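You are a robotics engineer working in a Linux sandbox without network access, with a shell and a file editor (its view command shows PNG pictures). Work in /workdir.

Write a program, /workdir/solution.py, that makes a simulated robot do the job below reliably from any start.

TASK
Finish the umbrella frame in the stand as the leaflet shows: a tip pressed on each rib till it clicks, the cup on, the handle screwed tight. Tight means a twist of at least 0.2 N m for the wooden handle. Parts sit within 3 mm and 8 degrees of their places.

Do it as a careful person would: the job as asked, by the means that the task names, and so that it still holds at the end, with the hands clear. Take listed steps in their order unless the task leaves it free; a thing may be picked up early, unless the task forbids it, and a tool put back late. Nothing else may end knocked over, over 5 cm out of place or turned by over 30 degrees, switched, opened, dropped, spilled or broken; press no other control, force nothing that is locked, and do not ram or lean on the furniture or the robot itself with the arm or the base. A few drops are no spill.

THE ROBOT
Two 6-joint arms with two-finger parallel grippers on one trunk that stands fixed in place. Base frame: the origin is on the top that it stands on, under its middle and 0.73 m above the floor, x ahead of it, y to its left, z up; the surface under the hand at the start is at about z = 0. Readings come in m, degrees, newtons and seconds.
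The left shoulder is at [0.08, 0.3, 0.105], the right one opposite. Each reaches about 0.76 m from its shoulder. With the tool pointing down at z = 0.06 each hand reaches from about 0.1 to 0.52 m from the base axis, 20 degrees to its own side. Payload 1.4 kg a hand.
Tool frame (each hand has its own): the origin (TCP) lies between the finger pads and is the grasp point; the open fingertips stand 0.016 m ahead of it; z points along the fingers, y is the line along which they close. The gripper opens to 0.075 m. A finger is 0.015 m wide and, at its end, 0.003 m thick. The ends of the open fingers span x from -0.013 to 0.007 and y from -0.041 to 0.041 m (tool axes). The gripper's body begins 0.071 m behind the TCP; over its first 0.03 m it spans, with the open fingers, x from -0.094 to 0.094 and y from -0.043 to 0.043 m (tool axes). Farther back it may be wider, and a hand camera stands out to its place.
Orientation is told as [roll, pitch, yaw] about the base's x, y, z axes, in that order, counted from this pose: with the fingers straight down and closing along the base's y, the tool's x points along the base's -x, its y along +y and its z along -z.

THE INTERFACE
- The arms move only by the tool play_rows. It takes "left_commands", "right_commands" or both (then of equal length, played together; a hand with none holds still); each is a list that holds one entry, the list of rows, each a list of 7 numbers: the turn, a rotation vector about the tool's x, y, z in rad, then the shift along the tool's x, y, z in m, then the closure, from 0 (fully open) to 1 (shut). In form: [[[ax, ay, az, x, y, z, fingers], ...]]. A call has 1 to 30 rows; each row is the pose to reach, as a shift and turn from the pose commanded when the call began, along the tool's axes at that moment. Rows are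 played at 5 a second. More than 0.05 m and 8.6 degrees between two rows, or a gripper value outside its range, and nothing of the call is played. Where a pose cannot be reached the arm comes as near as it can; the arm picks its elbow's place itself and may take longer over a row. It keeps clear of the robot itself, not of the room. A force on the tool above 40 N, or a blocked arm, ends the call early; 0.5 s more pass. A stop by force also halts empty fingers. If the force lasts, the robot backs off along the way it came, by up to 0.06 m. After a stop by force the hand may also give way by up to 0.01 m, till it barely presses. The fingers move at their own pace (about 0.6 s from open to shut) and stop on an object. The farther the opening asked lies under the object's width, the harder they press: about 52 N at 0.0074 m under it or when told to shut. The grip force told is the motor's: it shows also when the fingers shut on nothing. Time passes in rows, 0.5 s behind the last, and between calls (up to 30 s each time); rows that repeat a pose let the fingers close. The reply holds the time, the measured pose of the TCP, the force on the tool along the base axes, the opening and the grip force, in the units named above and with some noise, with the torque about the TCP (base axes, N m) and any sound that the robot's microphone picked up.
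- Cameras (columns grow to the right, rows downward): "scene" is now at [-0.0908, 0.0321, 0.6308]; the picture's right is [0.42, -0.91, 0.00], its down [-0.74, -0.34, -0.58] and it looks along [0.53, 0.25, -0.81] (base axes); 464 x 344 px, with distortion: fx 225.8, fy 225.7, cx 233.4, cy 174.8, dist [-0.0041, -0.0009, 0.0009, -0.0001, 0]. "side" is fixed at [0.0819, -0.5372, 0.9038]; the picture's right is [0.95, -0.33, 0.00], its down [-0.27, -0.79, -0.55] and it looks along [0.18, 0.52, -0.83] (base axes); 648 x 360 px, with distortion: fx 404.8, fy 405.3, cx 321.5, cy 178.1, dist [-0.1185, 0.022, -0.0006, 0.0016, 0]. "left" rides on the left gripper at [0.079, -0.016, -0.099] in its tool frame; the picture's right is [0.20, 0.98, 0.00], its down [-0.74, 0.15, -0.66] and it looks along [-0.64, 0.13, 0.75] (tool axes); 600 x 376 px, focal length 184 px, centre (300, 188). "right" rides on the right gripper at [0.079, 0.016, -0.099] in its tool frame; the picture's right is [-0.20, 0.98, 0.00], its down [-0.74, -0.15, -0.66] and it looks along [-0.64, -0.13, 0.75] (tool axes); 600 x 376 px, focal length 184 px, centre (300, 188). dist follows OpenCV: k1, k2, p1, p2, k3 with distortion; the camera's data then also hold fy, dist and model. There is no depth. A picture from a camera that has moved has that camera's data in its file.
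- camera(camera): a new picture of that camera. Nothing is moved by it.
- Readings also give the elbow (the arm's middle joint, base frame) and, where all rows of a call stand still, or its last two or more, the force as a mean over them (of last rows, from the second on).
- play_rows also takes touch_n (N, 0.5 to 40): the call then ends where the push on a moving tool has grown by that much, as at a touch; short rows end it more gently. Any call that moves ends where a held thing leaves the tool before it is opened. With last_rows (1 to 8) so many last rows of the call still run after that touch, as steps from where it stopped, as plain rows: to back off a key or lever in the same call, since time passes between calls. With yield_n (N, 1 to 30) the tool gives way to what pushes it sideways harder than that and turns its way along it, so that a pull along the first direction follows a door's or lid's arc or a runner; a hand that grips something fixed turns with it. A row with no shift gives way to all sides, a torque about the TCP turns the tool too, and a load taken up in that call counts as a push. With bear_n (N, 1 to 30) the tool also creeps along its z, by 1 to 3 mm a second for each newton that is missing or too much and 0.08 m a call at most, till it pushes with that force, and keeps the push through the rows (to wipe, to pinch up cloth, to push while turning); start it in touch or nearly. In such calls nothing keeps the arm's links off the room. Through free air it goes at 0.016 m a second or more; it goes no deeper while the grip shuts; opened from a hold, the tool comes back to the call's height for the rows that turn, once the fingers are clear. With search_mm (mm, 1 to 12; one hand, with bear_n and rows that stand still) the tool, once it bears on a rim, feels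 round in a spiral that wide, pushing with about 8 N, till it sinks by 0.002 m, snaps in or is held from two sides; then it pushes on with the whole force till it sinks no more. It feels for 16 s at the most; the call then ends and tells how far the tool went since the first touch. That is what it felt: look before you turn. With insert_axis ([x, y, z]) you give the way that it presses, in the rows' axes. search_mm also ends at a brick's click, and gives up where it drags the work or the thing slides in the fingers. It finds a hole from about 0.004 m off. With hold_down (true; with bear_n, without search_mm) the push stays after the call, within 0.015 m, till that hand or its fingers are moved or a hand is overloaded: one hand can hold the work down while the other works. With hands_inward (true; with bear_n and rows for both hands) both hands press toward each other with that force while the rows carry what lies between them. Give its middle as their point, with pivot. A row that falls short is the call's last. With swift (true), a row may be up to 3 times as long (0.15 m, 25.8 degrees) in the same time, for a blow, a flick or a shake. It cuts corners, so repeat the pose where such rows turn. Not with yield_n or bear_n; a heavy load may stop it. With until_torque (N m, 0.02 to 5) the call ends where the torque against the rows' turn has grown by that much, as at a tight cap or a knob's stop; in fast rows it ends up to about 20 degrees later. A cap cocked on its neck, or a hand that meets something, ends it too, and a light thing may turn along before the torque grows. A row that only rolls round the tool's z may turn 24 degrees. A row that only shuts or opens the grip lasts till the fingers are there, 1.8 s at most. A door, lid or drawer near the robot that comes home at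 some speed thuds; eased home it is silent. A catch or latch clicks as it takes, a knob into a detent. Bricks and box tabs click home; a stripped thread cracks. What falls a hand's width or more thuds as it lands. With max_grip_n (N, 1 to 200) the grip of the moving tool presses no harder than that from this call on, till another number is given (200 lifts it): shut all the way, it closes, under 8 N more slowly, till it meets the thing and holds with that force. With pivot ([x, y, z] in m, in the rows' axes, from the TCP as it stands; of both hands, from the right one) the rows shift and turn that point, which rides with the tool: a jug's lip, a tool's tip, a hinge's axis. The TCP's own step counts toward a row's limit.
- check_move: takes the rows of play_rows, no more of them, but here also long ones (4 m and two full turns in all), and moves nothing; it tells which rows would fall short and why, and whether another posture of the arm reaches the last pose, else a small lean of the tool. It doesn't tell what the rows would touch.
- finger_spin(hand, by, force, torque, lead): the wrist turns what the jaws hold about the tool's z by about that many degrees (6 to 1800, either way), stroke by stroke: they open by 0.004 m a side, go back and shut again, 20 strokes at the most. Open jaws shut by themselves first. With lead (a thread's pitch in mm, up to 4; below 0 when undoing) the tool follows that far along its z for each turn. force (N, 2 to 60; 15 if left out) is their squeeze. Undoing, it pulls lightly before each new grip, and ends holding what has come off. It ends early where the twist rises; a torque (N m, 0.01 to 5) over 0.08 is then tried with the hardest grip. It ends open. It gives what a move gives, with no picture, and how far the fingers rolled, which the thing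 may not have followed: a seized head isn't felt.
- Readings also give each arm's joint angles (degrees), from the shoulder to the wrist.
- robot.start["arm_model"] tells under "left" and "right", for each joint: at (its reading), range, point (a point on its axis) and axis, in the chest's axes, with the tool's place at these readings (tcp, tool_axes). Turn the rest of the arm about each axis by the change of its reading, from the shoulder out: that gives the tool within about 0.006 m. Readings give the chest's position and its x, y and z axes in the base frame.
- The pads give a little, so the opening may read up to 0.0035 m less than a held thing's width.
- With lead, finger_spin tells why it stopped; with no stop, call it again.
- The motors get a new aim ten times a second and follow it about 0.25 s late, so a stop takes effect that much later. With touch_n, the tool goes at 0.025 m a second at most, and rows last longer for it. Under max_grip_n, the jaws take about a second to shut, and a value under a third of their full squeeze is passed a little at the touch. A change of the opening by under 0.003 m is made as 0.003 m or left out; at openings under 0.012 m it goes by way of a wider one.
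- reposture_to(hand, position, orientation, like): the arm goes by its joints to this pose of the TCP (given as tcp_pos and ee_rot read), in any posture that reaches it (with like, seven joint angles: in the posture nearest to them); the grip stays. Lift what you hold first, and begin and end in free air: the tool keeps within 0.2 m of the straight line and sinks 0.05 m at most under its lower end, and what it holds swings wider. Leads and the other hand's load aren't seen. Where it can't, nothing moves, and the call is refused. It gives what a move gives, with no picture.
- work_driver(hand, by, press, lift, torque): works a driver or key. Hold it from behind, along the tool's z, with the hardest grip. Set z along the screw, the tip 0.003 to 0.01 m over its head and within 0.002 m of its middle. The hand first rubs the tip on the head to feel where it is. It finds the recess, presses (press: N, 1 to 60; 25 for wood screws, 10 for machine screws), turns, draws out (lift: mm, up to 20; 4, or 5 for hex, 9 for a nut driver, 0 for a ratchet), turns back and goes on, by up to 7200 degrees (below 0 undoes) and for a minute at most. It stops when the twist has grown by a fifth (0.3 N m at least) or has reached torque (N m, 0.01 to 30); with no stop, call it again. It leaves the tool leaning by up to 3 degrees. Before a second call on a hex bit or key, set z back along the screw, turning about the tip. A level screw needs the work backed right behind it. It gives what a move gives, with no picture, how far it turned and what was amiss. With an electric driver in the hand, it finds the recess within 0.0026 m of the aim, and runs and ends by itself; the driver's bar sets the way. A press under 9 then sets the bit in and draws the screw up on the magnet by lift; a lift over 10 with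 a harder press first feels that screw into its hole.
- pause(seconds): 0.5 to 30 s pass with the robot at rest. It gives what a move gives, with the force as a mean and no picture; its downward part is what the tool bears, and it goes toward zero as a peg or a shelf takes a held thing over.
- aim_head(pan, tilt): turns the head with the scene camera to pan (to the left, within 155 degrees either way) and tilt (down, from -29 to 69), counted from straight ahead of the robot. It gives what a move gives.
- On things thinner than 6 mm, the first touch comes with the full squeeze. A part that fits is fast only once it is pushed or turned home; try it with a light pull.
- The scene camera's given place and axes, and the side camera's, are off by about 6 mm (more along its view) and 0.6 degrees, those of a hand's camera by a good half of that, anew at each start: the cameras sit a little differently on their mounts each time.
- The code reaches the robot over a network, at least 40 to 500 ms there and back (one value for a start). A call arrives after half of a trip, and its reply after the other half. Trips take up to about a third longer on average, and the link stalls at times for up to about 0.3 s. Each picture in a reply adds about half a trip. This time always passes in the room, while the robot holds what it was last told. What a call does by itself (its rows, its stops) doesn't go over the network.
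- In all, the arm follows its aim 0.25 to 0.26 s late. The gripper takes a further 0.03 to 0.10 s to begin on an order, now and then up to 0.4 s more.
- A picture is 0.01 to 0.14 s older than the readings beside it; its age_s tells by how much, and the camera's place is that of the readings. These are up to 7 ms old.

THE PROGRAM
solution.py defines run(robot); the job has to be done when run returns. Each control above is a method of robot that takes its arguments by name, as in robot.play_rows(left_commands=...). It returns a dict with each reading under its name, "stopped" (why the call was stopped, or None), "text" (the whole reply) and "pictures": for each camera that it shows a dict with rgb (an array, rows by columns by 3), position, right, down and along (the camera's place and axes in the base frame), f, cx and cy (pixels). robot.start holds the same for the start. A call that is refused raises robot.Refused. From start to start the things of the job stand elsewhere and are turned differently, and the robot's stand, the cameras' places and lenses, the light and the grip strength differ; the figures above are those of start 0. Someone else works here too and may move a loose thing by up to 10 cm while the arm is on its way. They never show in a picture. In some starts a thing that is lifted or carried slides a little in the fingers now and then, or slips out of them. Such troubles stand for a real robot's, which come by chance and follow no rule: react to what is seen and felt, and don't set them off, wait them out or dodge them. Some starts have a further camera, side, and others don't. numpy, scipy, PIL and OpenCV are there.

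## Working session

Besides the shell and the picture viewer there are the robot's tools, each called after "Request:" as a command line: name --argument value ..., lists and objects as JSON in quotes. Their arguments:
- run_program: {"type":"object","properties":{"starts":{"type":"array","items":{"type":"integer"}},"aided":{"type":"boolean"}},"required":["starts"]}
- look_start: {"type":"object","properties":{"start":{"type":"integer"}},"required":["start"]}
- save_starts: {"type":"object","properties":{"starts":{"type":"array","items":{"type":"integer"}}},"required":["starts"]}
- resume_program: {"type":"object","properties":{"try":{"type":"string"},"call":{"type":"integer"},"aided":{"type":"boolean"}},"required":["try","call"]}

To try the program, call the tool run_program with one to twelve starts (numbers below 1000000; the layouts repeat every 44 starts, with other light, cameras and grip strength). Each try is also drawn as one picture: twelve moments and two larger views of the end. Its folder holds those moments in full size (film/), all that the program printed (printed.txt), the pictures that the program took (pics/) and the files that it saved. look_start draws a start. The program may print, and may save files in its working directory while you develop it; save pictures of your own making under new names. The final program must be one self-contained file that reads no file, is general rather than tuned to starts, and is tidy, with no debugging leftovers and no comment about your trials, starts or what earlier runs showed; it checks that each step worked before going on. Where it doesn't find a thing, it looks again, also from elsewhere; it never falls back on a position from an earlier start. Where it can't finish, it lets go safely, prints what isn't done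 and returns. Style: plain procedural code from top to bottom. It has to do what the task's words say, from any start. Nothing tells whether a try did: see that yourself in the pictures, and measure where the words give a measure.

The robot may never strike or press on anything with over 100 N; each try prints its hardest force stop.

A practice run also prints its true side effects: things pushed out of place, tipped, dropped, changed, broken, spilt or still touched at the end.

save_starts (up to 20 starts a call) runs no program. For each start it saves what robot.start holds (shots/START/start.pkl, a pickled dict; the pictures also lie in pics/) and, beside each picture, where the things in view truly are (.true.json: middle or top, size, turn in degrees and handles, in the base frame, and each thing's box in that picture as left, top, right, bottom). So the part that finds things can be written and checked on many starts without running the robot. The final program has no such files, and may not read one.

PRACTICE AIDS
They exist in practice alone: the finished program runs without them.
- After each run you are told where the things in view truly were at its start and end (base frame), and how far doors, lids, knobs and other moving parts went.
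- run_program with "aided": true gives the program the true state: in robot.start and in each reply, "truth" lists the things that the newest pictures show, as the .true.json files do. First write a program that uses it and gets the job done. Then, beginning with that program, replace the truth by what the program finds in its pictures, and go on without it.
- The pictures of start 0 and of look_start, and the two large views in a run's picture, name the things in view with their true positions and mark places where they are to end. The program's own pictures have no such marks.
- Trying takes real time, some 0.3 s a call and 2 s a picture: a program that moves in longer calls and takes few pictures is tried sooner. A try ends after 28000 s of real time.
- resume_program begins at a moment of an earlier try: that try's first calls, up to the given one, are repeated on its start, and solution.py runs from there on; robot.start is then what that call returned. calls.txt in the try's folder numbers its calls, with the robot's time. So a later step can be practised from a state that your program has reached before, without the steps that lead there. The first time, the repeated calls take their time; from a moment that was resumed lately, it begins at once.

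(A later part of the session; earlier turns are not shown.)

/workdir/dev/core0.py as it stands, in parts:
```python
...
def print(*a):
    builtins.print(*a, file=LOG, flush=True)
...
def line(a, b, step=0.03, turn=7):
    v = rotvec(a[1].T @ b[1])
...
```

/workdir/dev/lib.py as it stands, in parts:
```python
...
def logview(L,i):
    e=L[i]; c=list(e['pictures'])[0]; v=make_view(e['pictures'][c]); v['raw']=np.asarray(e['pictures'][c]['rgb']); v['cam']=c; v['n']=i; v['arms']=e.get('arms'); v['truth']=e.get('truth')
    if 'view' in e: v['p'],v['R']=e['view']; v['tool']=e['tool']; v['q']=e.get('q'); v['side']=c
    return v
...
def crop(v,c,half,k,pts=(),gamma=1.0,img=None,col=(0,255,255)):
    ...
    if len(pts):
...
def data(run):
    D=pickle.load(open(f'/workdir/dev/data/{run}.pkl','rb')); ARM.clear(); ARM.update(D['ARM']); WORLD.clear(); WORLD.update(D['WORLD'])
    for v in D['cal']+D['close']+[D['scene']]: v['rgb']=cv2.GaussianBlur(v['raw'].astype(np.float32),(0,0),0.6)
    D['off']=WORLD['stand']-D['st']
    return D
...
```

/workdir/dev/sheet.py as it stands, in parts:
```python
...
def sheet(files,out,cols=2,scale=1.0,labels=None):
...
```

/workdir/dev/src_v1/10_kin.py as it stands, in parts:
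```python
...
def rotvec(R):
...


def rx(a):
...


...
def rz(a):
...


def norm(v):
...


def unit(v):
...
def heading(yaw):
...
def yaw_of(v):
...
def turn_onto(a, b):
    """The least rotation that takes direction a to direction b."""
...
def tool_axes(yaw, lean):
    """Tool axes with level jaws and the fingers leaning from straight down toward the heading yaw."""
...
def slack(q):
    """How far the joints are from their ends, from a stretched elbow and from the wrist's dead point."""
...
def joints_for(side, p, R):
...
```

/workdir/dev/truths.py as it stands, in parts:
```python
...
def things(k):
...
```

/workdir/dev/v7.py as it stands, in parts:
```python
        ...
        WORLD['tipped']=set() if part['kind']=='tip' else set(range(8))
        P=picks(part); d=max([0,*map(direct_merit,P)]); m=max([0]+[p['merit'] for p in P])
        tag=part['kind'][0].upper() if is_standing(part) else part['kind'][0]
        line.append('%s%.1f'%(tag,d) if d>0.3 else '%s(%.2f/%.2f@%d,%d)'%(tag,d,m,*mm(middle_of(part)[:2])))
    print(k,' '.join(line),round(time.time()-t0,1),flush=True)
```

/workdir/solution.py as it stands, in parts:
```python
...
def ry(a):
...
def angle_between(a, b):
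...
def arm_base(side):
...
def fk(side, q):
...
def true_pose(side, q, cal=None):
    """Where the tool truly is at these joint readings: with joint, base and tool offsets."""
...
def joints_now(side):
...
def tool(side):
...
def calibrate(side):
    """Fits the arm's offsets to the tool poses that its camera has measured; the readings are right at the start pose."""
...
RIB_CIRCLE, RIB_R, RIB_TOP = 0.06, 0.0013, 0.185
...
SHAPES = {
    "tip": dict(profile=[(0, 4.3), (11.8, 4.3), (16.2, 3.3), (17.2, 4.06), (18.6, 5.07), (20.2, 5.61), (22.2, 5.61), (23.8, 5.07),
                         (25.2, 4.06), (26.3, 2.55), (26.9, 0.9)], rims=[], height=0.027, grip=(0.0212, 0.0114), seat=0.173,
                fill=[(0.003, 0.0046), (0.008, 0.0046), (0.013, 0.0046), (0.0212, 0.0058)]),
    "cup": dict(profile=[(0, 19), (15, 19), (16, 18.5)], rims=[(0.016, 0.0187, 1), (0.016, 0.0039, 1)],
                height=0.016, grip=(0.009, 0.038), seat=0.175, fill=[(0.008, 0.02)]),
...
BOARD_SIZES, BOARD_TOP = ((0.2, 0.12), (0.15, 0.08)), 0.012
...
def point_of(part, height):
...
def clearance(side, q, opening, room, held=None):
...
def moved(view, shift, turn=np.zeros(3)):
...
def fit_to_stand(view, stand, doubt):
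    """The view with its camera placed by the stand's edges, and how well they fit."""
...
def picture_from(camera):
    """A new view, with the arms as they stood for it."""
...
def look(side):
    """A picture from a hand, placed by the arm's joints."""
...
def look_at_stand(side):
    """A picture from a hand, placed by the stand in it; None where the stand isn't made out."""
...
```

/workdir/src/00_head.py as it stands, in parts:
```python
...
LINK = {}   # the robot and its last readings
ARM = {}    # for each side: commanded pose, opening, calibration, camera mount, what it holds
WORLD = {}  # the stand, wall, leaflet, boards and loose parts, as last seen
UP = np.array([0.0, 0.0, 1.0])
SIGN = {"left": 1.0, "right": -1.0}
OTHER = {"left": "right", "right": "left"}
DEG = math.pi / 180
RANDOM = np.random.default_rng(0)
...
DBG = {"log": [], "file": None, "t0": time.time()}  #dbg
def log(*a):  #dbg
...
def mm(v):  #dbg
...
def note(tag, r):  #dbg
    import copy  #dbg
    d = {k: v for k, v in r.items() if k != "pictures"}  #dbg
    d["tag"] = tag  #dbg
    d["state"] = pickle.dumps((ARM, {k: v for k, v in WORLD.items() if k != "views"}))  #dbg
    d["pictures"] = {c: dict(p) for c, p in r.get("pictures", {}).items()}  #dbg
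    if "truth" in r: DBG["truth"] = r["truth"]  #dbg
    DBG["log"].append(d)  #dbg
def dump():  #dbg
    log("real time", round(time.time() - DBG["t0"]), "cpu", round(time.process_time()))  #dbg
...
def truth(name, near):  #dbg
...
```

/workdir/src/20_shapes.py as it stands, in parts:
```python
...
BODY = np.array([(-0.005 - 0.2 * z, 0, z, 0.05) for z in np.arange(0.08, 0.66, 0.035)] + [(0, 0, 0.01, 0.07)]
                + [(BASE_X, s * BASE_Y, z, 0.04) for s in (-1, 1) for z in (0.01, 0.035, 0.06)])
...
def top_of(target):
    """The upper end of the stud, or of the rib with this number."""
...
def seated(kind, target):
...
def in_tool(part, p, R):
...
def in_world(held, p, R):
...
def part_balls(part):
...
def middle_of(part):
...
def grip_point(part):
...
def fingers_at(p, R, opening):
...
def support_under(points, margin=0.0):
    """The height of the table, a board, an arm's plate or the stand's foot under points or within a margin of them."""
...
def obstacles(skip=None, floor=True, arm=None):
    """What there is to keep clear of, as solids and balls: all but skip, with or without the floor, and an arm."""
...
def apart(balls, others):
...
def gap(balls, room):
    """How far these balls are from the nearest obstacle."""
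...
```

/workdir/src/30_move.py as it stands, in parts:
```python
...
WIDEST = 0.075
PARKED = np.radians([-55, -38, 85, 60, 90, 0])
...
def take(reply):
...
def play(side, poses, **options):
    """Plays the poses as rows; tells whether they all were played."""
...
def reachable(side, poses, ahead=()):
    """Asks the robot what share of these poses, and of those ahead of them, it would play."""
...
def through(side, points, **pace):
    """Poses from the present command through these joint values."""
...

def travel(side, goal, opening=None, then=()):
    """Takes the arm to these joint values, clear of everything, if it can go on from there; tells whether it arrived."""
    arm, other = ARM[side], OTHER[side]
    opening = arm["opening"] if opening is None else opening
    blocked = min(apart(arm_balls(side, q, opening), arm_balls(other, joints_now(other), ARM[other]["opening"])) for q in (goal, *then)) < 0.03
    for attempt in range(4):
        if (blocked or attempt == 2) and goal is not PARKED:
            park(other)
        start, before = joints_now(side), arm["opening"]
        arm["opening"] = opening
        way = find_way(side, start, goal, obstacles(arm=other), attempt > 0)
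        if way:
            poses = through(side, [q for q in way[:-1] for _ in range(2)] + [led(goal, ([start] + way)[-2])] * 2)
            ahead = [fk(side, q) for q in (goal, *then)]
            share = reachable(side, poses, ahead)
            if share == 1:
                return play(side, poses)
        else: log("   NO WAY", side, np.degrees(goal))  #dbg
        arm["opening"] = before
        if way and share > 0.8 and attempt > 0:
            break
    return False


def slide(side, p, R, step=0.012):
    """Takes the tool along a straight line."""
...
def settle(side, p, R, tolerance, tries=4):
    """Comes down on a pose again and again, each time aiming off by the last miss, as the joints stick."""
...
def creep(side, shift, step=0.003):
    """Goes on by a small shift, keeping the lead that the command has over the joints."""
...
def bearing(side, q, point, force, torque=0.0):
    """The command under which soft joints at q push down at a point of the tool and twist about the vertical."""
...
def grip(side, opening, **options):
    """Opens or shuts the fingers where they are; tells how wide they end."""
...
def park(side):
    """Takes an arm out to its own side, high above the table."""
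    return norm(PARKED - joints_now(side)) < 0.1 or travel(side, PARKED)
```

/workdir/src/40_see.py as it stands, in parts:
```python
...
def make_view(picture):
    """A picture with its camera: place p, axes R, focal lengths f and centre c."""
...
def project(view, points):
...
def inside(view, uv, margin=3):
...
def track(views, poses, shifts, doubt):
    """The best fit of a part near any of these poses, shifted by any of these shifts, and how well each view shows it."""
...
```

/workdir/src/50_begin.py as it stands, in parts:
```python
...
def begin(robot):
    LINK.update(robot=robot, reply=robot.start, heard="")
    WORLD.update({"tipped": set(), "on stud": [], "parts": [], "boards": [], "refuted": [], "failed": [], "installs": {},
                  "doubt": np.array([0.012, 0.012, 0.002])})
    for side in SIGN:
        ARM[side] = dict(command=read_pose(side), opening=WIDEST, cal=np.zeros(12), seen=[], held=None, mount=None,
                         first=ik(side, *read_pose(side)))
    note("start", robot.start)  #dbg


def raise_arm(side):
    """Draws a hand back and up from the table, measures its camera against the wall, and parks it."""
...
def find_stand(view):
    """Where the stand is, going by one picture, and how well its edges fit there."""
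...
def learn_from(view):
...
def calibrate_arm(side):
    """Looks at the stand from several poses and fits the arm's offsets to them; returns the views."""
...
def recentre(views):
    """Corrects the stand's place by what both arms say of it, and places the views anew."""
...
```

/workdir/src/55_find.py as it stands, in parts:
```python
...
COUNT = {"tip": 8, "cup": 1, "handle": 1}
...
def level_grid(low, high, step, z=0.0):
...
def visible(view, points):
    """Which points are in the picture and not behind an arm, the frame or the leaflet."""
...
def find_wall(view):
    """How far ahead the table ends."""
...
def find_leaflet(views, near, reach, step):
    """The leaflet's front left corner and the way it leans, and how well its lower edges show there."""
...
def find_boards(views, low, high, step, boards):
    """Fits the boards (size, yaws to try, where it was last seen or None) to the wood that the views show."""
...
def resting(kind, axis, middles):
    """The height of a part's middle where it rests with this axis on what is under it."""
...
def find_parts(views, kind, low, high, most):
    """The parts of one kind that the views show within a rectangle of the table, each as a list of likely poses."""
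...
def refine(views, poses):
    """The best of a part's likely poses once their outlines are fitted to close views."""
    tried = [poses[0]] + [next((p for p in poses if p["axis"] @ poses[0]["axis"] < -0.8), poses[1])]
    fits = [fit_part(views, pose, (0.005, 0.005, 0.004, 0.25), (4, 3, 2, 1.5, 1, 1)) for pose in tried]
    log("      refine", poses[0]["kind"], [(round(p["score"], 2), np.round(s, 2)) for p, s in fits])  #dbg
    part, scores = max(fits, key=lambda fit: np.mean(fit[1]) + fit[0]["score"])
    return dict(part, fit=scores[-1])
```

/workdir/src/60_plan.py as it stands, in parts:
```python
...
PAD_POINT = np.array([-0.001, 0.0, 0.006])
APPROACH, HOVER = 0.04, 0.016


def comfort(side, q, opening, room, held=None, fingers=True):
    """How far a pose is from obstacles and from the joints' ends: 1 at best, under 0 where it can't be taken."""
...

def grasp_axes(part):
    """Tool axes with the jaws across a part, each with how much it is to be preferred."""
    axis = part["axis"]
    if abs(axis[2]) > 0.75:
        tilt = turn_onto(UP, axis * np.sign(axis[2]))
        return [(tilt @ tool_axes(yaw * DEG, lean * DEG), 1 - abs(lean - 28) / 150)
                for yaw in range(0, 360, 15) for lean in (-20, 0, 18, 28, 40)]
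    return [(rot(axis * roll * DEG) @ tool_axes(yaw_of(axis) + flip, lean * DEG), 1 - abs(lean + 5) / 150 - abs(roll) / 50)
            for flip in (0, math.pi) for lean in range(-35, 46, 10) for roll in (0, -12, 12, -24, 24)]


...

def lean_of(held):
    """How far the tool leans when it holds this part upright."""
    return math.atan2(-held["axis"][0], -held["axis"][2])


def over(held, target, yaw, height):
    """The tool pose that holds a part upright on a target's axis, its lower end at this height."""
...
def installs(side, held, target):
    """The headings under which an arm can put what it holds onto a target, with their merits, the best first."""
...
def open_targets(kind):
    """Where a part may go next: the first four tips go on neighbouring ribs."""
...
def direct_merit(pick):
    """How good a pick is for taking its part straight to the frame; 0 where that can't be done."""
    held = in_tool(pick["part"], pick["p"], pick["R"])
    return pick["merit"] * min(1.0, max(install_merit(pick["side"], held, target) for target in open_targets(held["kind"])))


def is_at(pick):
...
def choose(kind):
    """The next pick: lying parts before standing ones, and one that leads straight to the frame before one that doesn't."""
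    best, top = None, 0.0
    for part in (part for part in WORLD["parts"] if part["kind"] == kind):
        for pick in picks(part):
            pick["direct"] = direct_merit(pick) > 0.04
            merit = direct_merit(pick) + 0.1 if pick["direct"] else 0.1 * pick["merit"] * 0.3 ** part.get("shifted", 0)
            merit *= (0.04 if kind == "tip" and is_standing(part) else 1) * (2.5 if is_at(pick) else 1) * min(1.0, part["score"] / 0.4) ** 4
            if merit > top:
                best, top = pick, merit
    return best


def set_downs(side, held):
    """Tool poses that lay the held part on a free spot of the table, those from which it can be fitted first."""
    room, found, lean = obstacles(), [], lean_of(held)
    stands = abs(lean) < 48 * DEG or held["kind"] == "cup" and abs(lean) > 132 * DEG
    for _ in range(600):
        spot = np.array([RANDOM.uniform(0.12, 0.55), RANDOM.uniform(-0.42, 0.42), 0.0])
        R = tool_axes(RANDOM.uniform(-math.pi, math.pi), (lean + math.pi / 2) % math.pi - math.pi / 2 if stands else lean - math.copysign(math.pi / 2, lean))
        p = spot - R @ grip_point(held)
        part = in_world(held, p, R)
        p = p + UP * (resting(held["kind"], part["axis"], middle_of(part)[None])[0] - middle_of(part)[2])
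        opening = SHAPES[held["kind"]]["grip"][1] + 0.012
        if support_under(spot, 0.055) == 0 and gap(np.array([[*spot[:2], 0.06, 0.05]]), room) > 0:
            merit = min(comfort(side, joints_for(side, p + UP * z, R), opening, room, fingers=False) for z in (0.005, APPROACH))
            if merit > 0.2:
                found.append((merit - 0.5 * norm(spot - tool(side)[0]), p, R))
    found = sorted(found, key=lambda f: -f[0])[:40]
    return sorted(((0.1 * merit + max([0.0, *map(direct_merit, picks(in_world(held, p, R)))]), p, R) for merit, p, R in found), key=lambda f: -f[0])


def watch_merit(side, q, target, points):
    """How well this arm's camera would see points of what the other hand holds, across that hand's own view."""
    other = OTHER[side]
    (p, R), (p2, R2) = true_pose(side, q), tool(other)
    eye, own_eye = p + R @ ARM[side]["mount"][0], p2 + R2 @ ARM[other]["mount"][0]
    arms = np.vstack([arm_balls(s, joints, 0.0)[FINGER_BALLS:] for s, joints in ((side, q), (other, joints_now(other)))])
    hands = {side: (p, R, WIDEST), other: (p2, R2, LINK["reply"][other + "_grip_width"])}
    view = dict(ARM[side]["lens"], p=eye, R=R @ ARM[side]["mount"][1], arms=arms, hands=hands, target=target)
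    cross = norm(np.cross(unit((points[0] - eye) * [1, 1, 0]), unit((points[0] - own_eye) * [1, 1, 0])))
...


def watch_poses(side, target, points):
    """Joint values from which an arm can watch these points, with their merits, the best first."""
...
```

```bash
cd /workdir && python3 - <<'E'
s=open('src/60_plan.py').read()
a=s.index('def grasp_axes('); b=s.index('def lean_of(')
s=s[:a]+'''def grasp_axes(part, skew):
    """Tool axes for taking a part, each with how much it is to be preferred; skew turns the jaws from square across it."""
    axis = part["axis"]
    if abs(axis[2]) > 0.75:
        tilt = turn_onto(UP, axis * np.sign(axis[2]))
        return [(tilt @ rz(yaw * DEG) @ rx(skew * DEG) @ tool_axes(0, lean * DEG), 1 - abs(lean - 28) / 150)
                for yaw in range(0, 360, 15) for lean in (-30, -15, 0, 18, 28, 40) if abs(skew) < 20]
    tilt = turn_onto(heading(yaw_of(axis)), axis) if abs(skew) > 60 else np.eye(3)
    return [(tilt @ rz(yaw_of(axis) + flip + skew * DEG) @ rx(roll * DEG) @ tool_axes(0, lean * DEG), 1 - abs(lean + 5) / 150 - abs(roll) / 50)
            for flip in (0, math.pi) for lean in range(-35, 46, 10) for roll in ((0, -12, 12, -24, 24) if abs(skew) < 20 else (0,))]


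def grasp_with(part, R, room):
    """The pose with these axes that has the part between the pads and the fingers clear of what is under and around it."""
    by_ends = abs(part["axis"] @ R[:, 1]) > 0.9
    for pad, spare, margin, merit in ((0.0, 0.011, 0.003, 1.0), (0.0, 0.008, 0.0015, 0.6), (0.003, 0.006, 0.0008, 0.3), (0.0, 0.0045, 0.0002, 0.2)):
        p = (middle_of(part) if by_ends else grip_point(part)) - R @ (PAD_POINT + [pad, 0, 0])
        x, y, z, r = part_balls(in_tool(part, p, R)).T
        between = (x - r < 0.007) & (x + r > -0.015) & (z - r < 0.016)
        low, high = (y - r)[between].min(), (y + r)[between].max()
        p, opening = p + R[:, 1] * (low + high) / 2, min(high - low + spare, WIDEST)
        balls = np.vstack([fingers_at(p, R, opening), fingers_at(p, R, high - low - 0.002)])
        rise = (support_under(balls[:, :3], balls[:, 3] + margin) + balls[:, 3] - balls[:, 2]).max()
        x, _, z = PAD_POINT + [pad, 0, 0] - R[2] * max(rise, 0)
        balls[:, 2] += max(rise, 0)
        if z < 0.0135 and z - 0.0175 < x < 0.0045 and min(gap(balls, room), apart(balls, BODY)) > margin:
            return dict(p=p + UP * max(rise, 0), R=R, opening=opening, touches=rise > -0.001, merit=merit)
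    return None


def picks(part, skews=(0,)):
    """The ways in which the arms can pick a part up."""
    around, room, found = obstacles(part, floor=False), obstacles(part), []
    for skew, R, liking in [(skew, *axes) for skew in skews for axes in grasp_axes(part, skew)]:
        sides = [side for side in SIGN if slack(joints_for(side, grip_point(part), R)) > 0]
        grasp = sides and grasp_with(part, R, around)
        for side in sides if grasp else ():
            low = comfort(side, joints_for(side, grasp["p"], R), grasp["opening"], room, fingers=False)
            for back in (UP, unit(UP * 0.3 - R[:, 2])) if low > 0 else ():
                high = comfort(side, joints_for(side, grasp["p"] + back * APPROACH, R), grasp["opening"], room)
                if high > 0 and gap(fingers_at(grasp["p"] + back * 0.015, R, grasp["opening"]), around) > 0:
                    failures = sum(s == side and norm(p - grasp["p"]) < 0.015 and norm(rotvec(axes.T @ R)) < 17 * DEG
                                   for s, p, axes in WORLD["failed"])
                    merit = liking * (1 - abs(math.sin(2 * skew * DEG)) * 0.6) * (0.1 + min(low, high, grasp["merit"])) * 0.3 ** failures
                    found.append(dict(grasp, part=part, side=side, back=back, skew=skew, merit=merit))
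                    break
    return found


'''+s[b:]
s=s.replace('''    held = in_tool(pick["part"], pick["p"], pick["R"])
    return pick["merit"] *''','''    held = in_tool(pick["part"], pick["p"], pick["R"])
    return (abs(pick["skew"]) < 20) * pick["merit"] *''')
s=s.replace('''        for pick in picks(part):
''','''        options = picks(part)
        if max([0.0, *map(direct_merit, options)]) < 0.4:
            options += picks(part, SKEWS)
        for pick in options:
''')
s=s.replace('''APPROACH, HOVER = 0.04, 0.016
''','''APPROACH, HOVER = 0.04, 0.016
SKEWS = (-13, 13, -27, 27, -40, 40, 77, 90, 103)
''')
open('src/60_plan.py','w').write(s)
s=open('dev/v7.py').read()
s=s.replace("P=picks(part); d=max([0,*map(direct_merit,P)]);","P=picks(part); P+=picks(part,SKEWS) if max([0,*map(direct_merit,P)])<0.4 else []; d=max([0,*map(direct_merit,P)]);")
s=s.replace("line.append('%s%.1f'%(tag,d) if d>0.3 else","d>0.25 or line.append(")
open('dev/v7.py','w').write(s)
E
python3 dev/v7.py 0 17 > dev/o1.txt & python3 dev/v7.py 17 34 > dev/o2.txt; wait; cat dev/o1.txt dev/o2.txt | grep "("
```

```text
0 t(0.00/0.00@174,170) h(0.11/0.66@405,25) 3.0
1 t(0.00/0.00@108,273) 4.3
2 t(0.00/0.00@473,235) t(0.00/0.68@522,4) h(0.05/0.81@466,-227) 3.2
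3 t(0.23/0.65@433,142) t(0.18/0.18@376,-211) t(0.00/0.36@556,-96) h(0.06/0.95@456,-288) 3.4
4 t(0.24/0.81@471,76) 3.7
7 t(0.00/0.00@272,169) t(0.00/0.53@539,111) 2.8
8 t(0.21/0.22@594,127) t(0.00/0.11@471,171) 2.8
9 t(0.17/1.10@399,244) 3.6
10 t(0.00/0.08@555,38) 3.2
11 t(0.00/0.58@529,-8) t(0.00/0.43@517,45) 2.9
12 t(0.23/0.23@326,-69) 3.0
13 h(0.22/0.83@278,-133) 3.7
14 h(0.15/0.71@514,13) 2.6
15 t(0.00/0.44@508,-28) t(0.00/0.00@626,-1) 3.6
20 t(0.14/0.25@184,101) 3.7
21 t(0.21/0.21@134,303) t(0.19/0.19@364,107) h(0.23/0.32@359,-70) 3.2
25 t(0.00/0.20@37,92) C(0.10/0.10@84,-40) h(0.19/0.39@100,66) 4.1
26 t(0.00/1.03@249,36) 2.7
27 t(0.20/0.47@155,284) 3.3
28 t(0.19/0.44@443,118) 2.8
29 h(0.21/0.76@335,-155) 3.7
30 t(0.00/0.00@231,269) 2.6
31 t(0.21/0.76@393,183) t(0.05/0.07@364,99) 2.3
32 t(0.00/0.00@63,43) 2.8
33 h(0.02/0.53@264,-61) 2.4
```

```bash
cd /workdir && cat > dev/v8.py <<'E'
exec(open('/workdir/dev/lib.py').read())
ims=[];labs=[]
for k,c in ((0,(174,170,5)),(1,(108,273,5)),(2,(473,235,12)),(7,(272,169,15)),(8,(471,171,8)),(10,(555,38,5)),(15,(626,-1,5)),(30,(231,269,15)),(31,(364,99,5)),(32,(63,43,5)),(25,(60,0,5)),(21,(134,303,5))):
    S=pickle.load(open(f'shots/{k}/start.pkl','rb')); c=np.array(c)/1000
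    t=min(things(k),key=lambda t:norm(t['centre']-c)); print(k,t['name'],t['centre'],t['yaw'],t['tilt'])
    best=None
    for cam,p in S['pictures'].items():
        v=make_view(p); v['raw']=np.asarray(p['rgb']); v['cam']=cam
        if inside(v,project(v,c),10) and (c-v['p'])@v['R'][:,2]>0:
            s=v['f'][0]/norm(c-v['p'])
            if best is None or s>best[0]: best=(s,v)
    s,v=best; h=int(s*0.09); ims.append(cv2.resize(crop(v,c,h,4,[c]),(380,380))); labs.append('%d %s'%(k,v['cam']))
sheet(ims,'dev/a.png',4,1,labs)
E
python3 dev/v8.py
```

```text
0 red rib tip [0.174, 0.17, 0.005] -145.0 85
1 red rib tip [0.108, 0.273, 0.005] 89.0 85
2 red rib tip [0.473, 0.235, 0.012] 90.0 146
7 red rib tip [0.272, 0.169, 0.005] -19.0 85
8 red rib tip [0.471, 0.171, 0.005] -149.0 85
10 red rib tip [0.555, 0.038, 0.005] -18.0 85
15 red rib tip [0.626, -0.001, 0.005] 59.0 85
30 red rib tip [0.231, 0.269, 0.005] 169.0 85
31 red rib tip [0.364, 0.099, 0.005] -64.0 85
32 red rib tip [0.063, 0.043, 0.005] 159.0 85
25 silver tip cup [0.084, -0.04, 0.008] 78.0 0
21 red rib tip [0.134, 0.303, 0.005] 111.0 85
```

View /workdir/dev/a.png

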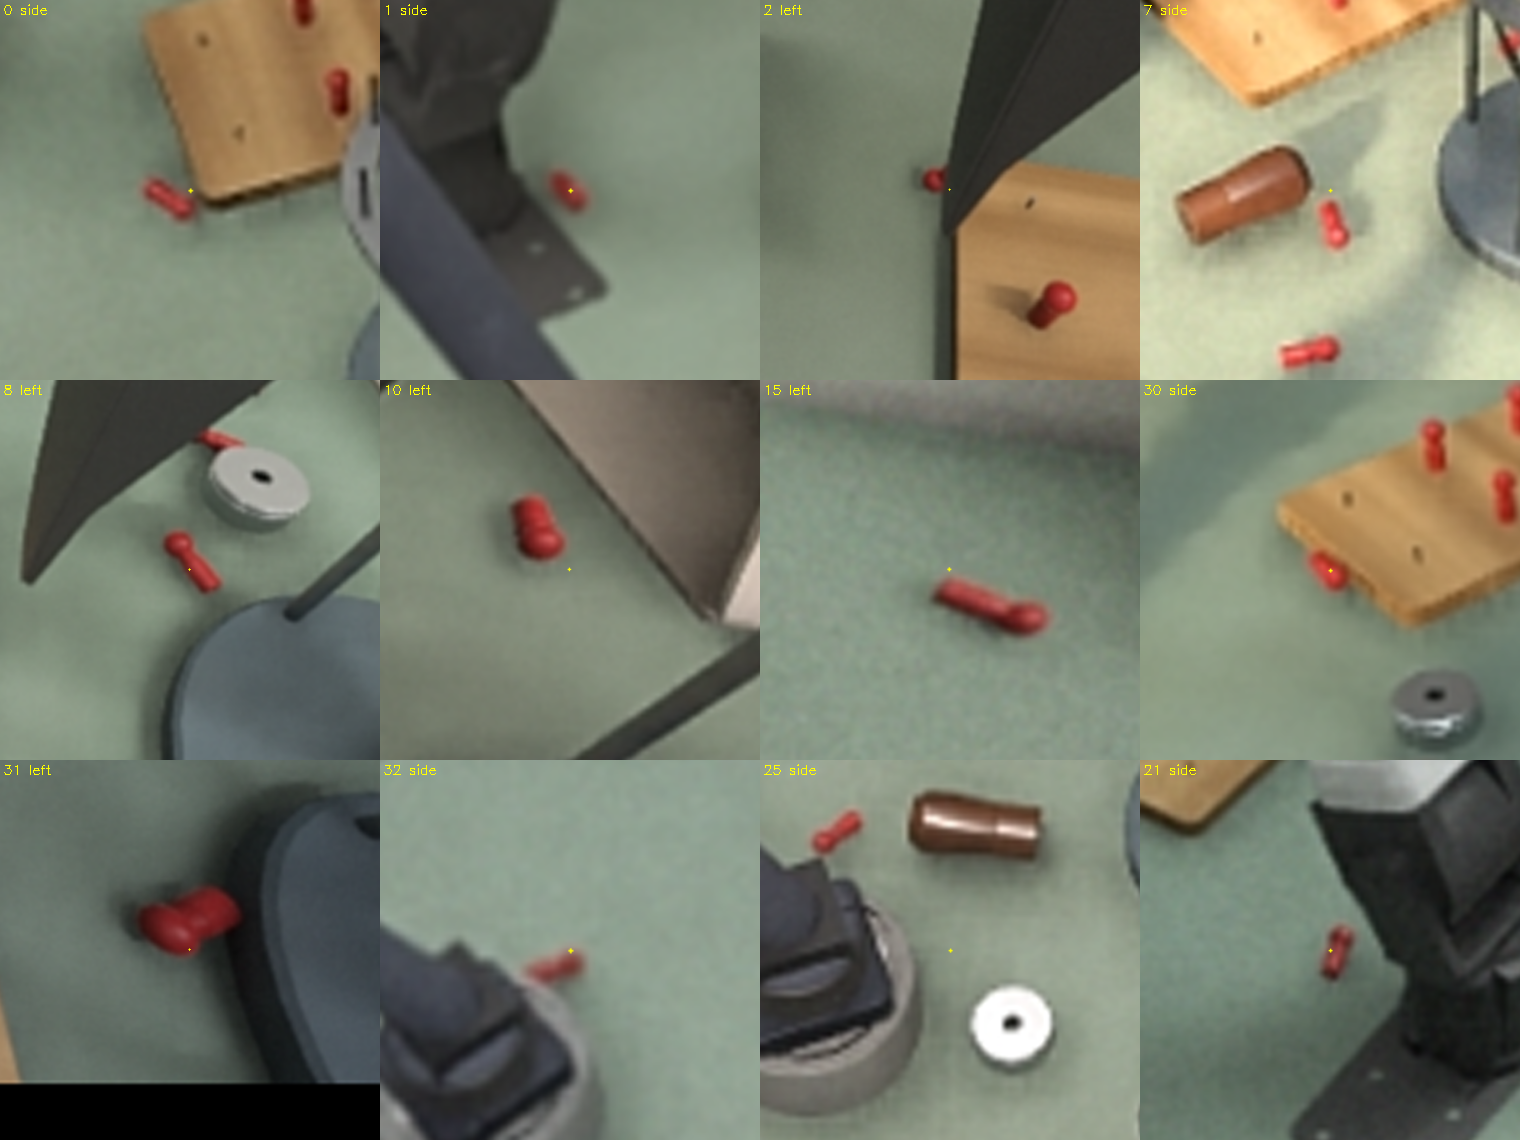

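```bash
cd /workdir && cat > src/58_survey.py <<'E'


# ---------------------------------------------------------------- keeping track of things

def update_parts(views, low, high, close):
    """Puts what the views show within a rectangle of the table in place of what was known there."""
    def within(part):
        return (low < middle_of(part)[:2]).all() and (middle_of(part)[:2] < high).all()

    for kind in COUNT:
        loose = COUNT[kind] - (len(WORLD["tipped"]) if kind == "tip" else kind in WORLD["on stud"])
        loose -= sum(arm["held"] is not None and arm["held"]["kind"] == kind for arm in ARM.values())
        known = [part for part in WORLD["parts"] if part["kind"] == kind]
        found = [refine(views, poses) if close else poses[0] for poses in find_parts(views, kind, low, high, loose)] if loose else []
        found = [part for part in found if part["score"] > 0.5 or all(norm(middle_of(part) - spot) > 0.02 for spot in WORLD["refuted"])]
        unseen = [part for part in known if all(norm(middle_of(part) - middle_of(new)) > 0.015 for new in found)
                  and not (within(part) and visible(views[-1], part_balls(part)[:, :3] + UP * 0.005).mean() > 0.7 and close)]
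        kept = sorted(found + [dict(part, score=part["score"] * 0.97) for part in unseen], key=lambda part: -part["score"])[:loose]
        WORLD["parts"] = [part for part in WORLD["parts"] if part["kind"] != kind] + kept


def survey(views):
    """Finds the boards and the loose parts on the whole table."""
    low, high = np.array([-0.05, -0.55]), np.array([WORLD["wall"], 0.6])
    WORLD["boards"] = find_boards(views, low, high, 0.003, [(size, np.radians(np.arange(-90, 90, 2)), None) for size in BOARD_SIZES])
    update_parts(views, low, high, close=False)
    for b in WORLD["boards"]: log("board", mm(b["centre"]), round(b["yaw"] / DEG), round(b["score"], 2))  #dbg
    for p in WORLD["parts"]: log("  part", show(p))  #dbg


def overview(pan=0, tilt=55):
    """A picture from the head, placed by the stand."""
    take(LINK["robot"].aim_head(pan=pan, tilt=tilt))
    view = picture_from("scene")
    fitted, score = fit_to_stand(view, WORLD["stand"], (0.007, 0.011))
    return fitted if score > 0.15 else view


def inspect(views, spot):
    """Renews what is known of the things near a spot from close views, and levels the arm by the part that lies there."""
    low, high, side = spot[:2] - 0.075, spot[:2] + 0.075, views[-1]["side"]
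    update_parts(views, low, high, close=True)
    part = min((part for part in WORLD["parts"] if part.get("fit", 0) > 0.1), key=lambda part: norm(middle_of(part) - spot), default=None)
    if part and norm(middle_of(part) - spot) < 0.03:
        error = float(np.clip(part["rests"] - middle_of(part)[2], -0.008, 0.008))
        ARM[side]["cal"][8] += error
        views = [moved(view, UP * error) for view in views]
        for near in WORLD["parts"]:
            if "rests" in near:
                near["base"] = near["base"] + UP * error
        log("   level", mm(error))  #dbg
    for near in WORLD["parts"]:
        near.pop("rests", None)
    for i, board in enumerate(WORLD["boards"]):
        if (np.abs((spot - board["centre"]) @ rz(board["yaw"]))[:2] - np.array(board["size"]) / 2).max() < 0.04:
            tried = (board["size"], board["yaw"] + np.radians(np.arange(-5, 5.1, 1)), board)
            WORLD["boards"][i] = find_boards(views, board["centre"][:2] - 0.14, board["centre"][:2] + 0.14, 0.0015, [tried])[0]
            log("   board moved", mm(WORLD["boards"][i]["centre"] - board["centre"]), round((WORLD["boards"][i]["yaw"] - board["yaw"]) / DEG))  #dbg


def view_of(side, spot):
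    """A picture of a spot on the table from above, or None where this hand can't get there."""
    room, found = obstacles(), []
    for turn, lean, height, short in itertools.product((0, -0.6, 0.6, -1.2, 1.2), (-0.4, 0, 0.4), (0.1, 0.16, 0.24), (0.0, 0.08, 0.16)):
        yaw = yaw_of(spot - arm_base(side)) + turn
        q = joints_for(side, spot - short * heading(yaw) + UP * height, tool_axes(yaw, lean))
        if comfort(side, q, WIDEST, room) >= 1:
            p, R = true_pose(side, q)
            sight = spot - p - R @ ARM[side]["mount"][0]
            if angle_between(sight, R @ ARM[side]["mount"][1][:, 2]) < 32 * DEG:
                found.append((norm(sight) + 0.2 * angle_between(sight, -UP) + 0.04 * RANDOM.random(), q))
    for _, q in sorted(found, key=lambda f: f[0])[:2]:
        if travel(side, q, WIDEST):
            return look(side)
    return None


def search(kind, near=None):
    """Looks for a part that isn't where it was: near a spot, from the head, and last with the hands all over the table."""
    def found():
        return any(part["kind"] == kind and part["score"] > 0.2 for part in WORLD["parts"])

    log("SEARCH", kind, near)  #dbg
    for side in SIGN:
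        park(side)
    views = [overview()]
    if near is not None:
        views += filter(None, [view_of("left" if near[1] > 0 else "right", near * [1, 1, 0])])
    survey(views)
    spots = [WORLD["stand"] + (x, y, 0) for x, y in ((0, 0.09), (0, -0.09), (0.17, 0.12), (0.1, -0.2))]
    spots += [np.array([x, y, 0.0]) for x, y in ((0.13, 0.14), (0.13, -0.14), (0.2, 0.36), (0.2, -0.36), (0.45, 0.38), (0.42, -0.38))]
    for spot in spots:
        if found():
            break
        view = view_of("left" if spot[1] > WORLD["stand"][1] else "right", spot)
        if view:
            update_parts([view], spot[:2] - 0.2, spot[:2] + 0.2, close=False)
    return found()


def get_ready():
    """Finds the stand, the room and the parts, and calibrates both arms; tells whether that worked."""
    for side in SIGN:
        raise_arm(side)
    for pan, tilt in ((0, 55), (12, 50), (-12, 60), (0, 40)):
        take(LINK["robot"].aim_head(pan=pan, tilt=tilt))
        scene = picture_from("scene")
        WORLD["stand"], score = find_stand(scene)
        log("stand", mm(WORLD["stand"]), score, truth("frame stand", WORLD["stand"]))  #dbg
        if score > 0.15:
            break
    else:
        return False
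    WORLD["wall"] = find_wall(scene) - 0.005
    WORLD["leaflet"] = find_leaflet([scene], WORLD["stand"] + (0.13, -0.05, 0), 0.12, 0.005)[0]
    views = []
    for side in SIGN:
        views += calibrate_arm(side)
        park(side)
    if min(len(arm["seen"]) for arm in ARM.values()) < 2:
        return False
    views = recentre(views)
    scene = overview()
    WORLD["wall"] = find_wall(scene) - 0.005
    WORLD["leaflet"] = find_leaflet([scene], WORLD["leaflet"][0], 0.03, 0.002)[0]
    survey([scene] + views)
    return True
E
cat > src/65_pick.py <<'E'


# ---------------------------------------------------------------- picking up and setting down

def still_held(side):
    """Whether the fingers hold anything; if not, the part counts as lost."""
    if ARM[side]["held"] and LINK["reply"][side + "_grip_width"] < 0.003:
        log("   LOST", side, mm(tool(side)[0]))  #dbg
        ARM[side]["held"], WORLD["lost"] = None, tool(side)[0]
        calibrate(side)
    return ARM[side]["held"] is not None


def approach(pick):
    """Goes to where a pick begins, looks at the part from two places, and renews what is known around it."""
    side, R, start = pick["side"], pick["R"], pick["p"] + pick["back"] * APPROACH
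    room, views, spot = obstacles(), [], middle_of(pick["part"])
    shifts = [UP * z + R[:, 1] * y + R[:, 0] * x for z, y, x in itertools.product((0.02, 0.05), (-0.05, 0.05, -0.025, 0.025), (0, -0.03, 0.03))]
    first = max((joints_for(side, start + shift, R) for shift in shifts), key=lambda q: comfort(side, q, pick["opening"], room))
    last = joints_for(side, start, R)
    if comfort(side, first, pick["opening"], room) > 0 and travel(side, first, max(pick["opening"], 0.04), [last]):
        views.append(look(side))
    if not travel(side, last, pick["opening"], [joints_for(side, pick["p"], R)]):
        return False
    inspect(views + [look(side)], spot)
    if all(norm(middle_of(part) - spot) > 0.02 for part in WORLD["parts"] if part["kind"] == pick["part"]["kind"]):
        WORLD["refuted"].append(spot)
        WORLD["lost"] = spot
    return True


def come_down(side, p, R, touch):
    """Lowers the tool onto a pose; where it is to touch the table there, the touch gives the table's true height."""
    if not (settle(side, p + UP * 0.012, R, 0.001, 3) and creep(side, UP * (p[2] - tool(side)[0][2] - 0.006 * touch))):
        return False
    short = tool(side)[0][2] - p[2]
    log("      come down", touch, mm(tool(side)[0] - p), LINK["reply"][side + "_wrist_force"])  #dbg
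    if touch and short > -0.004:
        if short < 0.006:
            ARM[side]["cal"][8] -= short
        return creep(side, UP * 0.8 * (0.006 + short))
    return True


def close_on(pick):
    """Brings the fingers round a part, checks by a picture that it is between the pads, and shuts them."""
    side, part, R = pick["side"], pick["part"], pick["R"]
    offset = pick["p"] - grip_point(part)
    if abs(pick["opening"] - ARM[side]["opening"]) > 0.001:
        grip(side, pick["opening"])
    for attempt in range(3):
        p = grip_point(part) + offset
        if attempt and not slide(side, tool(side)[0] + UP * 0.015, R):
            return None
        if not (slide(side, p + UP * 0.016, R) and come_down(side, p, R, pick["touches"])):
            return None
        shifts = level_grid((-0.012, -0.012), (0.0121, 0.0121), 0.001).reshape(-1, 3)
        part, scores = track([look(side)], [part], shifts, (0.004, 0.004, 0.001, 0.05))
        miss = tool(side)[0] - offset - grip_point(part)
        log("      between", show(part), np.round(scores, 2), "miss", mm(miss @ R))  #dbg
        if scores[0] < 0.08:
            return None
        if norm(miss - R[:, 1] * (miss @ R[:, 1])) < (0.0025 if part["kind"] == "tip" else 0.004) and abs(miss @ R[:, 1]) < 0.004:
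            break
    held = in_tool(part, *tool(side))
    return held if grip(side, 0.0, max_grip_n=20 if part["kind"] == "cup" else 200) > 0.004 else None


def held_guesses(held, turns):
    """Ways in which a part may have turned between the pads, about the point where they have it."""
    about = SHAPES[held["kind"]]["height"] / 2 if abs(held["axis"][1]) > 0.9 else SHAPES[held["kind"]]["grip"][0]
    point, square = point_of(held, about) * [1, 0, 1], unit(held["axis"] * [1, 0, 1])
    axes = [held["axis"]] if abs(held["axis"][1]) > 0.9 else [ry(turn) @ square for turn in turns]
    axes += [unit(square + share * (held["axis"] - square)) for share in (0.5, 1) if 0.1 < abs(held["axis"][1]) < 0.9]
    return [dict(held, axis=axis, base=point - about * axis) for axis in axes]


def see_in_hand(side, views, hand, turns, reach):
    """Fits the held part to views in which the hand has this pose; returns it and how well each view shows it."""
    p, R = hand
    views = [dict(view, hands=dict(view["hands"], **{side: (p, R, LINK["reply"][side + "_grip_width"])})) for view in views]
    shifts = level_grid((-reach, -reach), (reach * 1.01, reach * 1.01), 0.001).reshape(-1, 3)[:, [0, 2, 1]] @ R.T
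    return track(views, [in_world(guess, p, R) for guess in held_guesses(ARM[side]["held"], turns)], shifts, (0.002, 0.002, 0.002, 0.1))


def pick_up(pick):
    """Takes a part and lifts it; tells whether the hand then holds it."""
    side, arm = pick["side"], ARM[pick["side"]]
    arm["held"], arm["picked"] = close_on(pick), pick["R"]
    if arm["held"]:
        WORLD["parts"] = [part for part in WORLD["parts"] if part is not pick["part"]]
        arm["held"]["shifted"] = pick["part"].get("shifted", 0)
    else:
        grip(side, pick["opening"])
    p, R = tool(side)
    slide(side, p + UP * 0.014, R)
    slide(side, p + pick["back"] * APPROACH, R)
    calibrate(side)
    if not still_held(side):
        return False
    part, scores = see_in_hand(side, [look(side)], tool(side), np.radians([0, -10, 10, -20, 20]), 0.004)
    log("   in hand", side, LINK["reply"][side + "_grip_width"], mm(grip_point(arm["held"])), arm["held"]["axis"], "->", mm(grip_point(in_tool(part, *tool(side)))), part["axis"] @ tool(side)[1], np.round(scores, 2))  #dbg
    if scores[0] > 0.1:
        arm["held"].update(in_tool(part, *tool(side)))
    return True


def set_down(side):
    """Lays the held part on a free spot of the table and lets go; tells whether the hand is then empty."""
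    arm = ARM[side]
    for merit, p, R in set_downs(side, arm["held"], arm["picked"])[:6]:
        log("   SET DOWN", side, round(merit, 2), mm(p))  #dbg
        if travel(side, joints_for(side, p + UP * APPROACH, R), then=[joints_for(side, p, R)]) and still_held(side):
            slide(side, p + UP * 0.012, R)
            creep(side, UP * (p[2] - tool(side)[0][2] - 0.007))
            if still_held(side):
                part = in_world(arm["held"], p, R)
                WORLD["parts"].append(dict(part, score=0.7, shifted=arm["held"]["shifted"] + 1))
                arm["held"] = None
                grip(side, min(WIDEST, LINK["reply"][side + "_grip_width"] + 0.018))
                slide(side, p + UP * APPROACH, R)
        if not still_held(side):
            return True
    return False
E
cat > src/70_fit.py <<'E'


# ---------------------------------------------------------------- putting parts on the frame

def watch(side, target, elsewhere=False):
    """Brings this arm's camera to where it sees the lower end of what the other hand holds."""
    part = in_world(ARM[OTHER[side]]["held"], *tool(OTHER[side]))
    points = np.array([point_of(part, h) - UP * drop for h in (0.001, 0.007) for drop in (0.012, 0.006)])
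    here, options = joints_now(side), watch_poses(side, target, points)
    if elsewhere:
        options = [(merit, q) for merit, q in options if norm(fk(side, q)[0] - fk(side, here)[0]) > 0.05]
    elif ARM[side]["opening"] == WIDEST and options and clearance(side, here, WIDEST, obstacles(arm=OTHER[side])) > 0.01:
        if watch_merit(side, here, target, points) > 0.85 * options[0][0]:
            return True
    log("   watch", side, [round(m, 2) for m, q in options[:3]], len(options))  #dbg
    return any(travel(side, q, WIDEST, make_room=False) for merit, q in options[:4])


def measure_held(side, target, wide):
    """Measures with both hands' cameras, against the stand, where the held part is; tells whether both saw it."""
    own, other = look_at_stand(side), look_at_stand(OTHER[side])
    if not other:
        return False
    if wide:
        for view in filter(None, (own, other)):
            learn_from(view)
    own = own or look(side)
    views = [dict(view, target=target) for view in (own, other)]
    turns, reach = (np.radians(np.arange(-32, 33, 8)), 0.007) if wide else (np.radians([0, -6, 6]), 0.003)
    part, scores = see_in_hand(side, views, own["tool"], turns, reach)
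    log("   held", mm(part["base"] - top_of(target)), part["axis"], np.round(scores, 2), "in tool", mm(grip_point(in_tool(part, *tool(side)))), round(lean_of(in_tool(part, *tool(side))) / DEG), "| true", truth_error(part))  #dbg
    if scores[0] < 0.06 or scores[1] < 0.12:
        return False
    ARM[side]["held"].update(in_tool(part, *tool(side)))
    return True


def hover(side):
    """Brings the held part over one of its open places; returns that place and the hand's heading, or None."""
    held = ARM[side]["held"]
    options = [(merit + 0.25 * WORLD["hardness"].get(target, 0), target, yaw) for target in open_targets(held["kind"])
               for merit, yaw in installs(side, held, target)[:3]]
    for merit, target, yaw in sorted(options, key=lambda option: -option[0])[:5]:
        high, low = (joints_for(side, *over(held, target, yaw, z)) for z in (top_of(target)[2] + HOVER, SHAPES[held["kind"]]["seat"]))
        log("   hover", side, target, round(merit, 2), "yaw", round(yaw / DEG), "lean", round(lean_of(held) / DEG), np.round(np.degrees(high)))  #dbg
        arrived = travel(side, high, then=[low])
        if not still_held(side):
            break
        if arrived:
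            return target, yaw
    return None


def line_up(side, target, yaw, tolerance):
    """Sets the held part upright just over its place, as the cameras confirm; tells whether that worked."""
    held, top, wide = ARM[side]["held"], top_of(target), True
    for attempt in range(7):
        if not measure_held(side, target, wide):
            wide = True
            if attempt > 3 or not still_held(side) or not watch(OTHER[side], target, elsewhere=attempt > 0):
                return False
            continue
        wide, part = False, in_world(held, *tool(side))
        miss = part["base"] - top
        if norm(miss[:2]) < tolerance * (1 + 0.15 * attempt) and 0 < miss[2] < 0.007 and part["axis"][2] > math.cos(4 * DEG):
            return True
        p, R = over(held, target, yaw, top[2] + 0.004)
        if comfort(side, joints_for(side, *over(held, target, yaw, SHAPES[held["kind"]]["seat"])), 0.0, obstacles(target)) < -0.1:
            return False
        if part["axis"][2] < math.cos(4 * DEG) and not slide(side, p + UP * 0.01, R):
            return False
        if not settle(side, p, R, 0.6 * tolerance):
            return False
    return False


def bear_down(side, line, force):
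    """Pushes the held part down the vertical through a tool pose with a force; tells how high its lower end then is."""
    held, (p, R) = ARM[side]["held"], line
    q = joints_for(side, np.r_[p[:2], tool(side)[0][2]], R)
    poses = through(side, [bearing(side, q, grip_point(held), force)] * 3, step=0.02, turn=5 * DEG)
    if force > 10 and reachable(side, poses) < 1:
        park(OTHER[side])
    play(side, poses)
    part = in_world(held, *tool(side))
    log("      bear", force, mm(part["base"] - [*(p + R @ held["base"])[:2], 0]), LINK["reply"].get(side + "_mean force"), LINK["reply"][side + "_grip_width"], "| true", truth_error(part))  #dbg
    return part["base"][2]


def back_off(side, opening=None):
    """Takes the push off, lets go if an opening is given, and rises."""
    play(side, through(side, [joints_now(side)] * 2))
    if opening:
        ARM[side]["held"] = None
        grip(side, opening)
    p, R = tool(side)
    slide(side, p + UP * 0.028, R, step=0.008)


def press_tip(side, target):
    """Feels the tip onto the rib and presses till it clicks; tells whether it went on."""
    line, LINK["heard"] = tool(side), ""
    creep(side, UP * (RIB_TOP - 0.002 - in_world(ARM[side]["held"], *line)["base"][2]))
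    for force in (4, 8, 14, 20, 26, 32):
        height = bear_down(side, line, force)
        if "snap" in LINK["heard"] or "click" in LINK["heard"]:
            return True
        if force == 8 and height > RIB_TOP - 0.0012 or not still_held(side):
            return False
    return height < RIB_TOP - 0.005


def sits(side, kind, target):
    """Looks at a place on the frame with this hand; tells how far above its seat the part is, or None if it isn't there."""
    view = look_at_stand(side)
    if not view:
        return None
    shifts = np.outer(np.arange(-0.002, 0.02, 0.001), UP)
    part, scores = track([dict(view, target=target)], [seated(kind, target)], shifts, (0.0004, 0.0004, 0.003, 0.02))
    log("   sits", side, kind, target, mm(part["base"] - seated(kind, target)["base"]), np.round(scores, 2), "| true", truth_error(part))  #dbg
    return part["base"][2] - SHAPES[kind]["seat"] if scores[0] > 0.15 else None


def fit_tip(side, target, yaw):
    """Presses the held tip on a rib; tells whether it is there."""
    for attempt in range(3):
        if not line_up(side, target, yaw, 0.0007):
            return False
        if press_tip(side, target):
            back_off(side, 0.026)
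            sits(OTHER[side], "tip", target)
            WORLD["tipped"].add(target)
            return True
        back_off(side)
        if not still_held(side):
            return False
    return False
E
cat > src/90_run.py <<'E'


# ---------------------------------------------------------------- the job

def fetch(kind):
    """Gets a part of this kind into a hand; returns that hand, or None."""
    inspected = None
    for attempt in range(14):
        pick = choose(kind)
        if pick is None or "lost" in WORLD:
            if not search(kind, WORLD.pop("lost", None)):
                return None
            inspected = None
            continue
        log("PICK", show(pick["part"]), pick["side"], "merit %.2f direct %.2f" % (pick["merit"], direct_merit(pick)), "skew", pick["skew"], "lean", round(lean_of(in_tool(pick["part"], pick["p"], pick["R"])) / DEG), "open", mm(pick["opening"]), "here" if is_at(pick) and inspected == pick["side"] else "")  #dbg
        if inspected == pick["side"] and is_at(pick):
            inspected = None
            if pick_up(pick):
                return pick["side"]
        elif approach(pick):
            inspected = pick["side"]
            continue
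        WORLD["failed"].append((pick["side"], pick["p"], pick["R"]))
    return None


def mount(kind, fit):
    """Fetches a part of this kind and fits it on the frame; tells whether that worked."""
    for attempt in range(6):
        side = fetch(kind)
        if side is None:
            return False
        for _ in range(2):
            place = still_held(side) and hover(side)
            if place and watch(OTHER[side], place[0]) and fit(side, *place):
                return True
        if still_held(side) and not set_down(side):
            return False
    return False
E
python3 - <<'E'
s=open('/workdir/src/60_plan.py').read()
a=s.index('def set_downs('); b=s.index('def watch_merit(')
s=s[:a]+'''def set_downs(side, held, picked):
    """Tool poses that lay the held part on a free spot of the table about as it was picked, with their merits, the best first."""
    axis, room, found = picked @ held["axis"], obstacles(), []
    level = turn_onto(axis, UP * np.sign(axis[2]) if abs(axis[2]) > 0.75 else unit(axis * [1, 1, 0])) @ picked
    for _ in range(600):
        spot, R = np.array([RANDOM.uniform(0.12, 0.55), RANDOM.uniform(-0.42, 0.42), 0.0]), rz(RANDOM.uniform(0, 2 * math.pi)) @ level
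        if support_under(spot, 0.055) == 0 and gap(np.array([[*spot[:2], 0.06, 0.05]]), room) > 0:
            p = spot - R @ middle_of(held) + UP * resting(held["kind"], R @ held["axis"], spot[None])[0]
            merit = min(comfort(side, joints_for(side, p + UP * z, R), 0.05, room, fingers=False) for z in (0.005, APPROACH))
            if merit > 0.2:
                found.append((merit - 0.5 * norm(spot - tool(side)[0]), p, R))
    found = sorted(found, key=lambda f: -f[0])[:40]
    return sorted(((0.1 * merit + max([0.0, *map(direct_merit, picks(in_world(held, p, R)))]), p, R) for merit, p, R in found), key=lambda f: -f[0])


'''+s[b:]
open('/workdir/src/60_plan.py','w').write(s)
s=open('/workdir/src/30_move.py').read()
s=s.replace('def travel(side, goal, opening=None, then=()):','def travel(side, goal, opening=None, then=(), make_room=True):').replace('and goal is not PARKED:','and make_room:').replace('travel(side, PARKED)','travel(side, PARKED, make_room=False)')
open('/workdir/src/30_move.py','w').write(s)
s=open('/workdir/src/55_find.py').read()
s=s.replace('return dict(part, fit=scores[-1])','return dict(part, fit=scores[-1], rests=middle_of(poses[0])[2])')
open('/workdir/src/55_find.py','w').write(s)
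s=open('/workdir/src/50_begin.py').read()
s=s.replace('"installs": {},','"installs": {}, "hardness": {},')
open('/workdir/src/50_begin.py','w').write(s)
s=open('/workdir/src/00_head.py').read()
s+='''def truth_error(part):  #dbg
    t = truth(part["kind"], middle_of(part))  #dbg
    if "stand0" not in DBG and truth("frame stand", middle_of(part)): DBG["stand0"] = np.array(truth("frame stand", middle_of(part))[0]) * [1, 1, 0]  #dbg
    return (mm(middle_of(part) - WORLD["stand"] - (t[0] - DBG["stand0"])), t[2]) if t and "stand0" in DBG else None  #dbg
def show(p):  #dbg
    return "%s %s yaw %d tilt %d score %.2f fit %.2f err %s" % (p["kind"], mm(middle_of(p)).round(), yaw_of(p["axis"]) / DEG, angle_between(p["axis"], UP) / DEG, p.get("score", 0), p.get("fit", 0), truth_error(p))  #dbg
'''
s=s.replace('''    if "truth" in r: DBG["truth"] = r["truth"]  #dbg''','''    if "truth" in r: DBG["truth"] = r["truth"]  #dbg
    for t in r.get("truth", []):  #dbg
        if t["name"] == "frame stand": DBG["stand0"] = np.array(t["centre"]) * [1, 1, 0]  #dbg''')
s=s.replace('''    if "stand0" not in DBG and truth("frame stand", middle_of(part)): DBG["stand0"] = np.array(truth("frame stand", middle_of(part))[0]) * [1, 1, 0]  #dbg
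''','')
open('/workdir/src/00_head.py','w').write(s)
s=open('/workdir/dev/lib.py').read()
s=s.replace("v['arms']=e.get('arms');","v['arms']=e.get('arms'); v['hands']=e.get('hands',{});")
s=s.replace("v['rgb']=cv2.GaussianBlur(v['raw'].astype(np.float32),(0,0),0.6)","v.update(rgb=cv2.GaussianBlur(v['raw'].astype(np.float32),(0,0),0.6),size=v['raw'].shape[:2],hands={})")
open('/workdir/dev/lib.py','w').write(s)
E
cat > dev/x3.py <<'E'
def run(robot):
  try:
    begin(robot)
    get_ready()
    for k in range(3):
        log("=== MOUNT", k, mount("tip", fit_tip))
  except Exception:
    import traceback; log(traceback.format_exc())
  finally:
    dump()
E
python3 dev/build.py dev dev/x3.py; python3 -m pyflakes solution.py 2>&1 | head
```

```text
1829 lines
python3.13: No module named pyflakes
```

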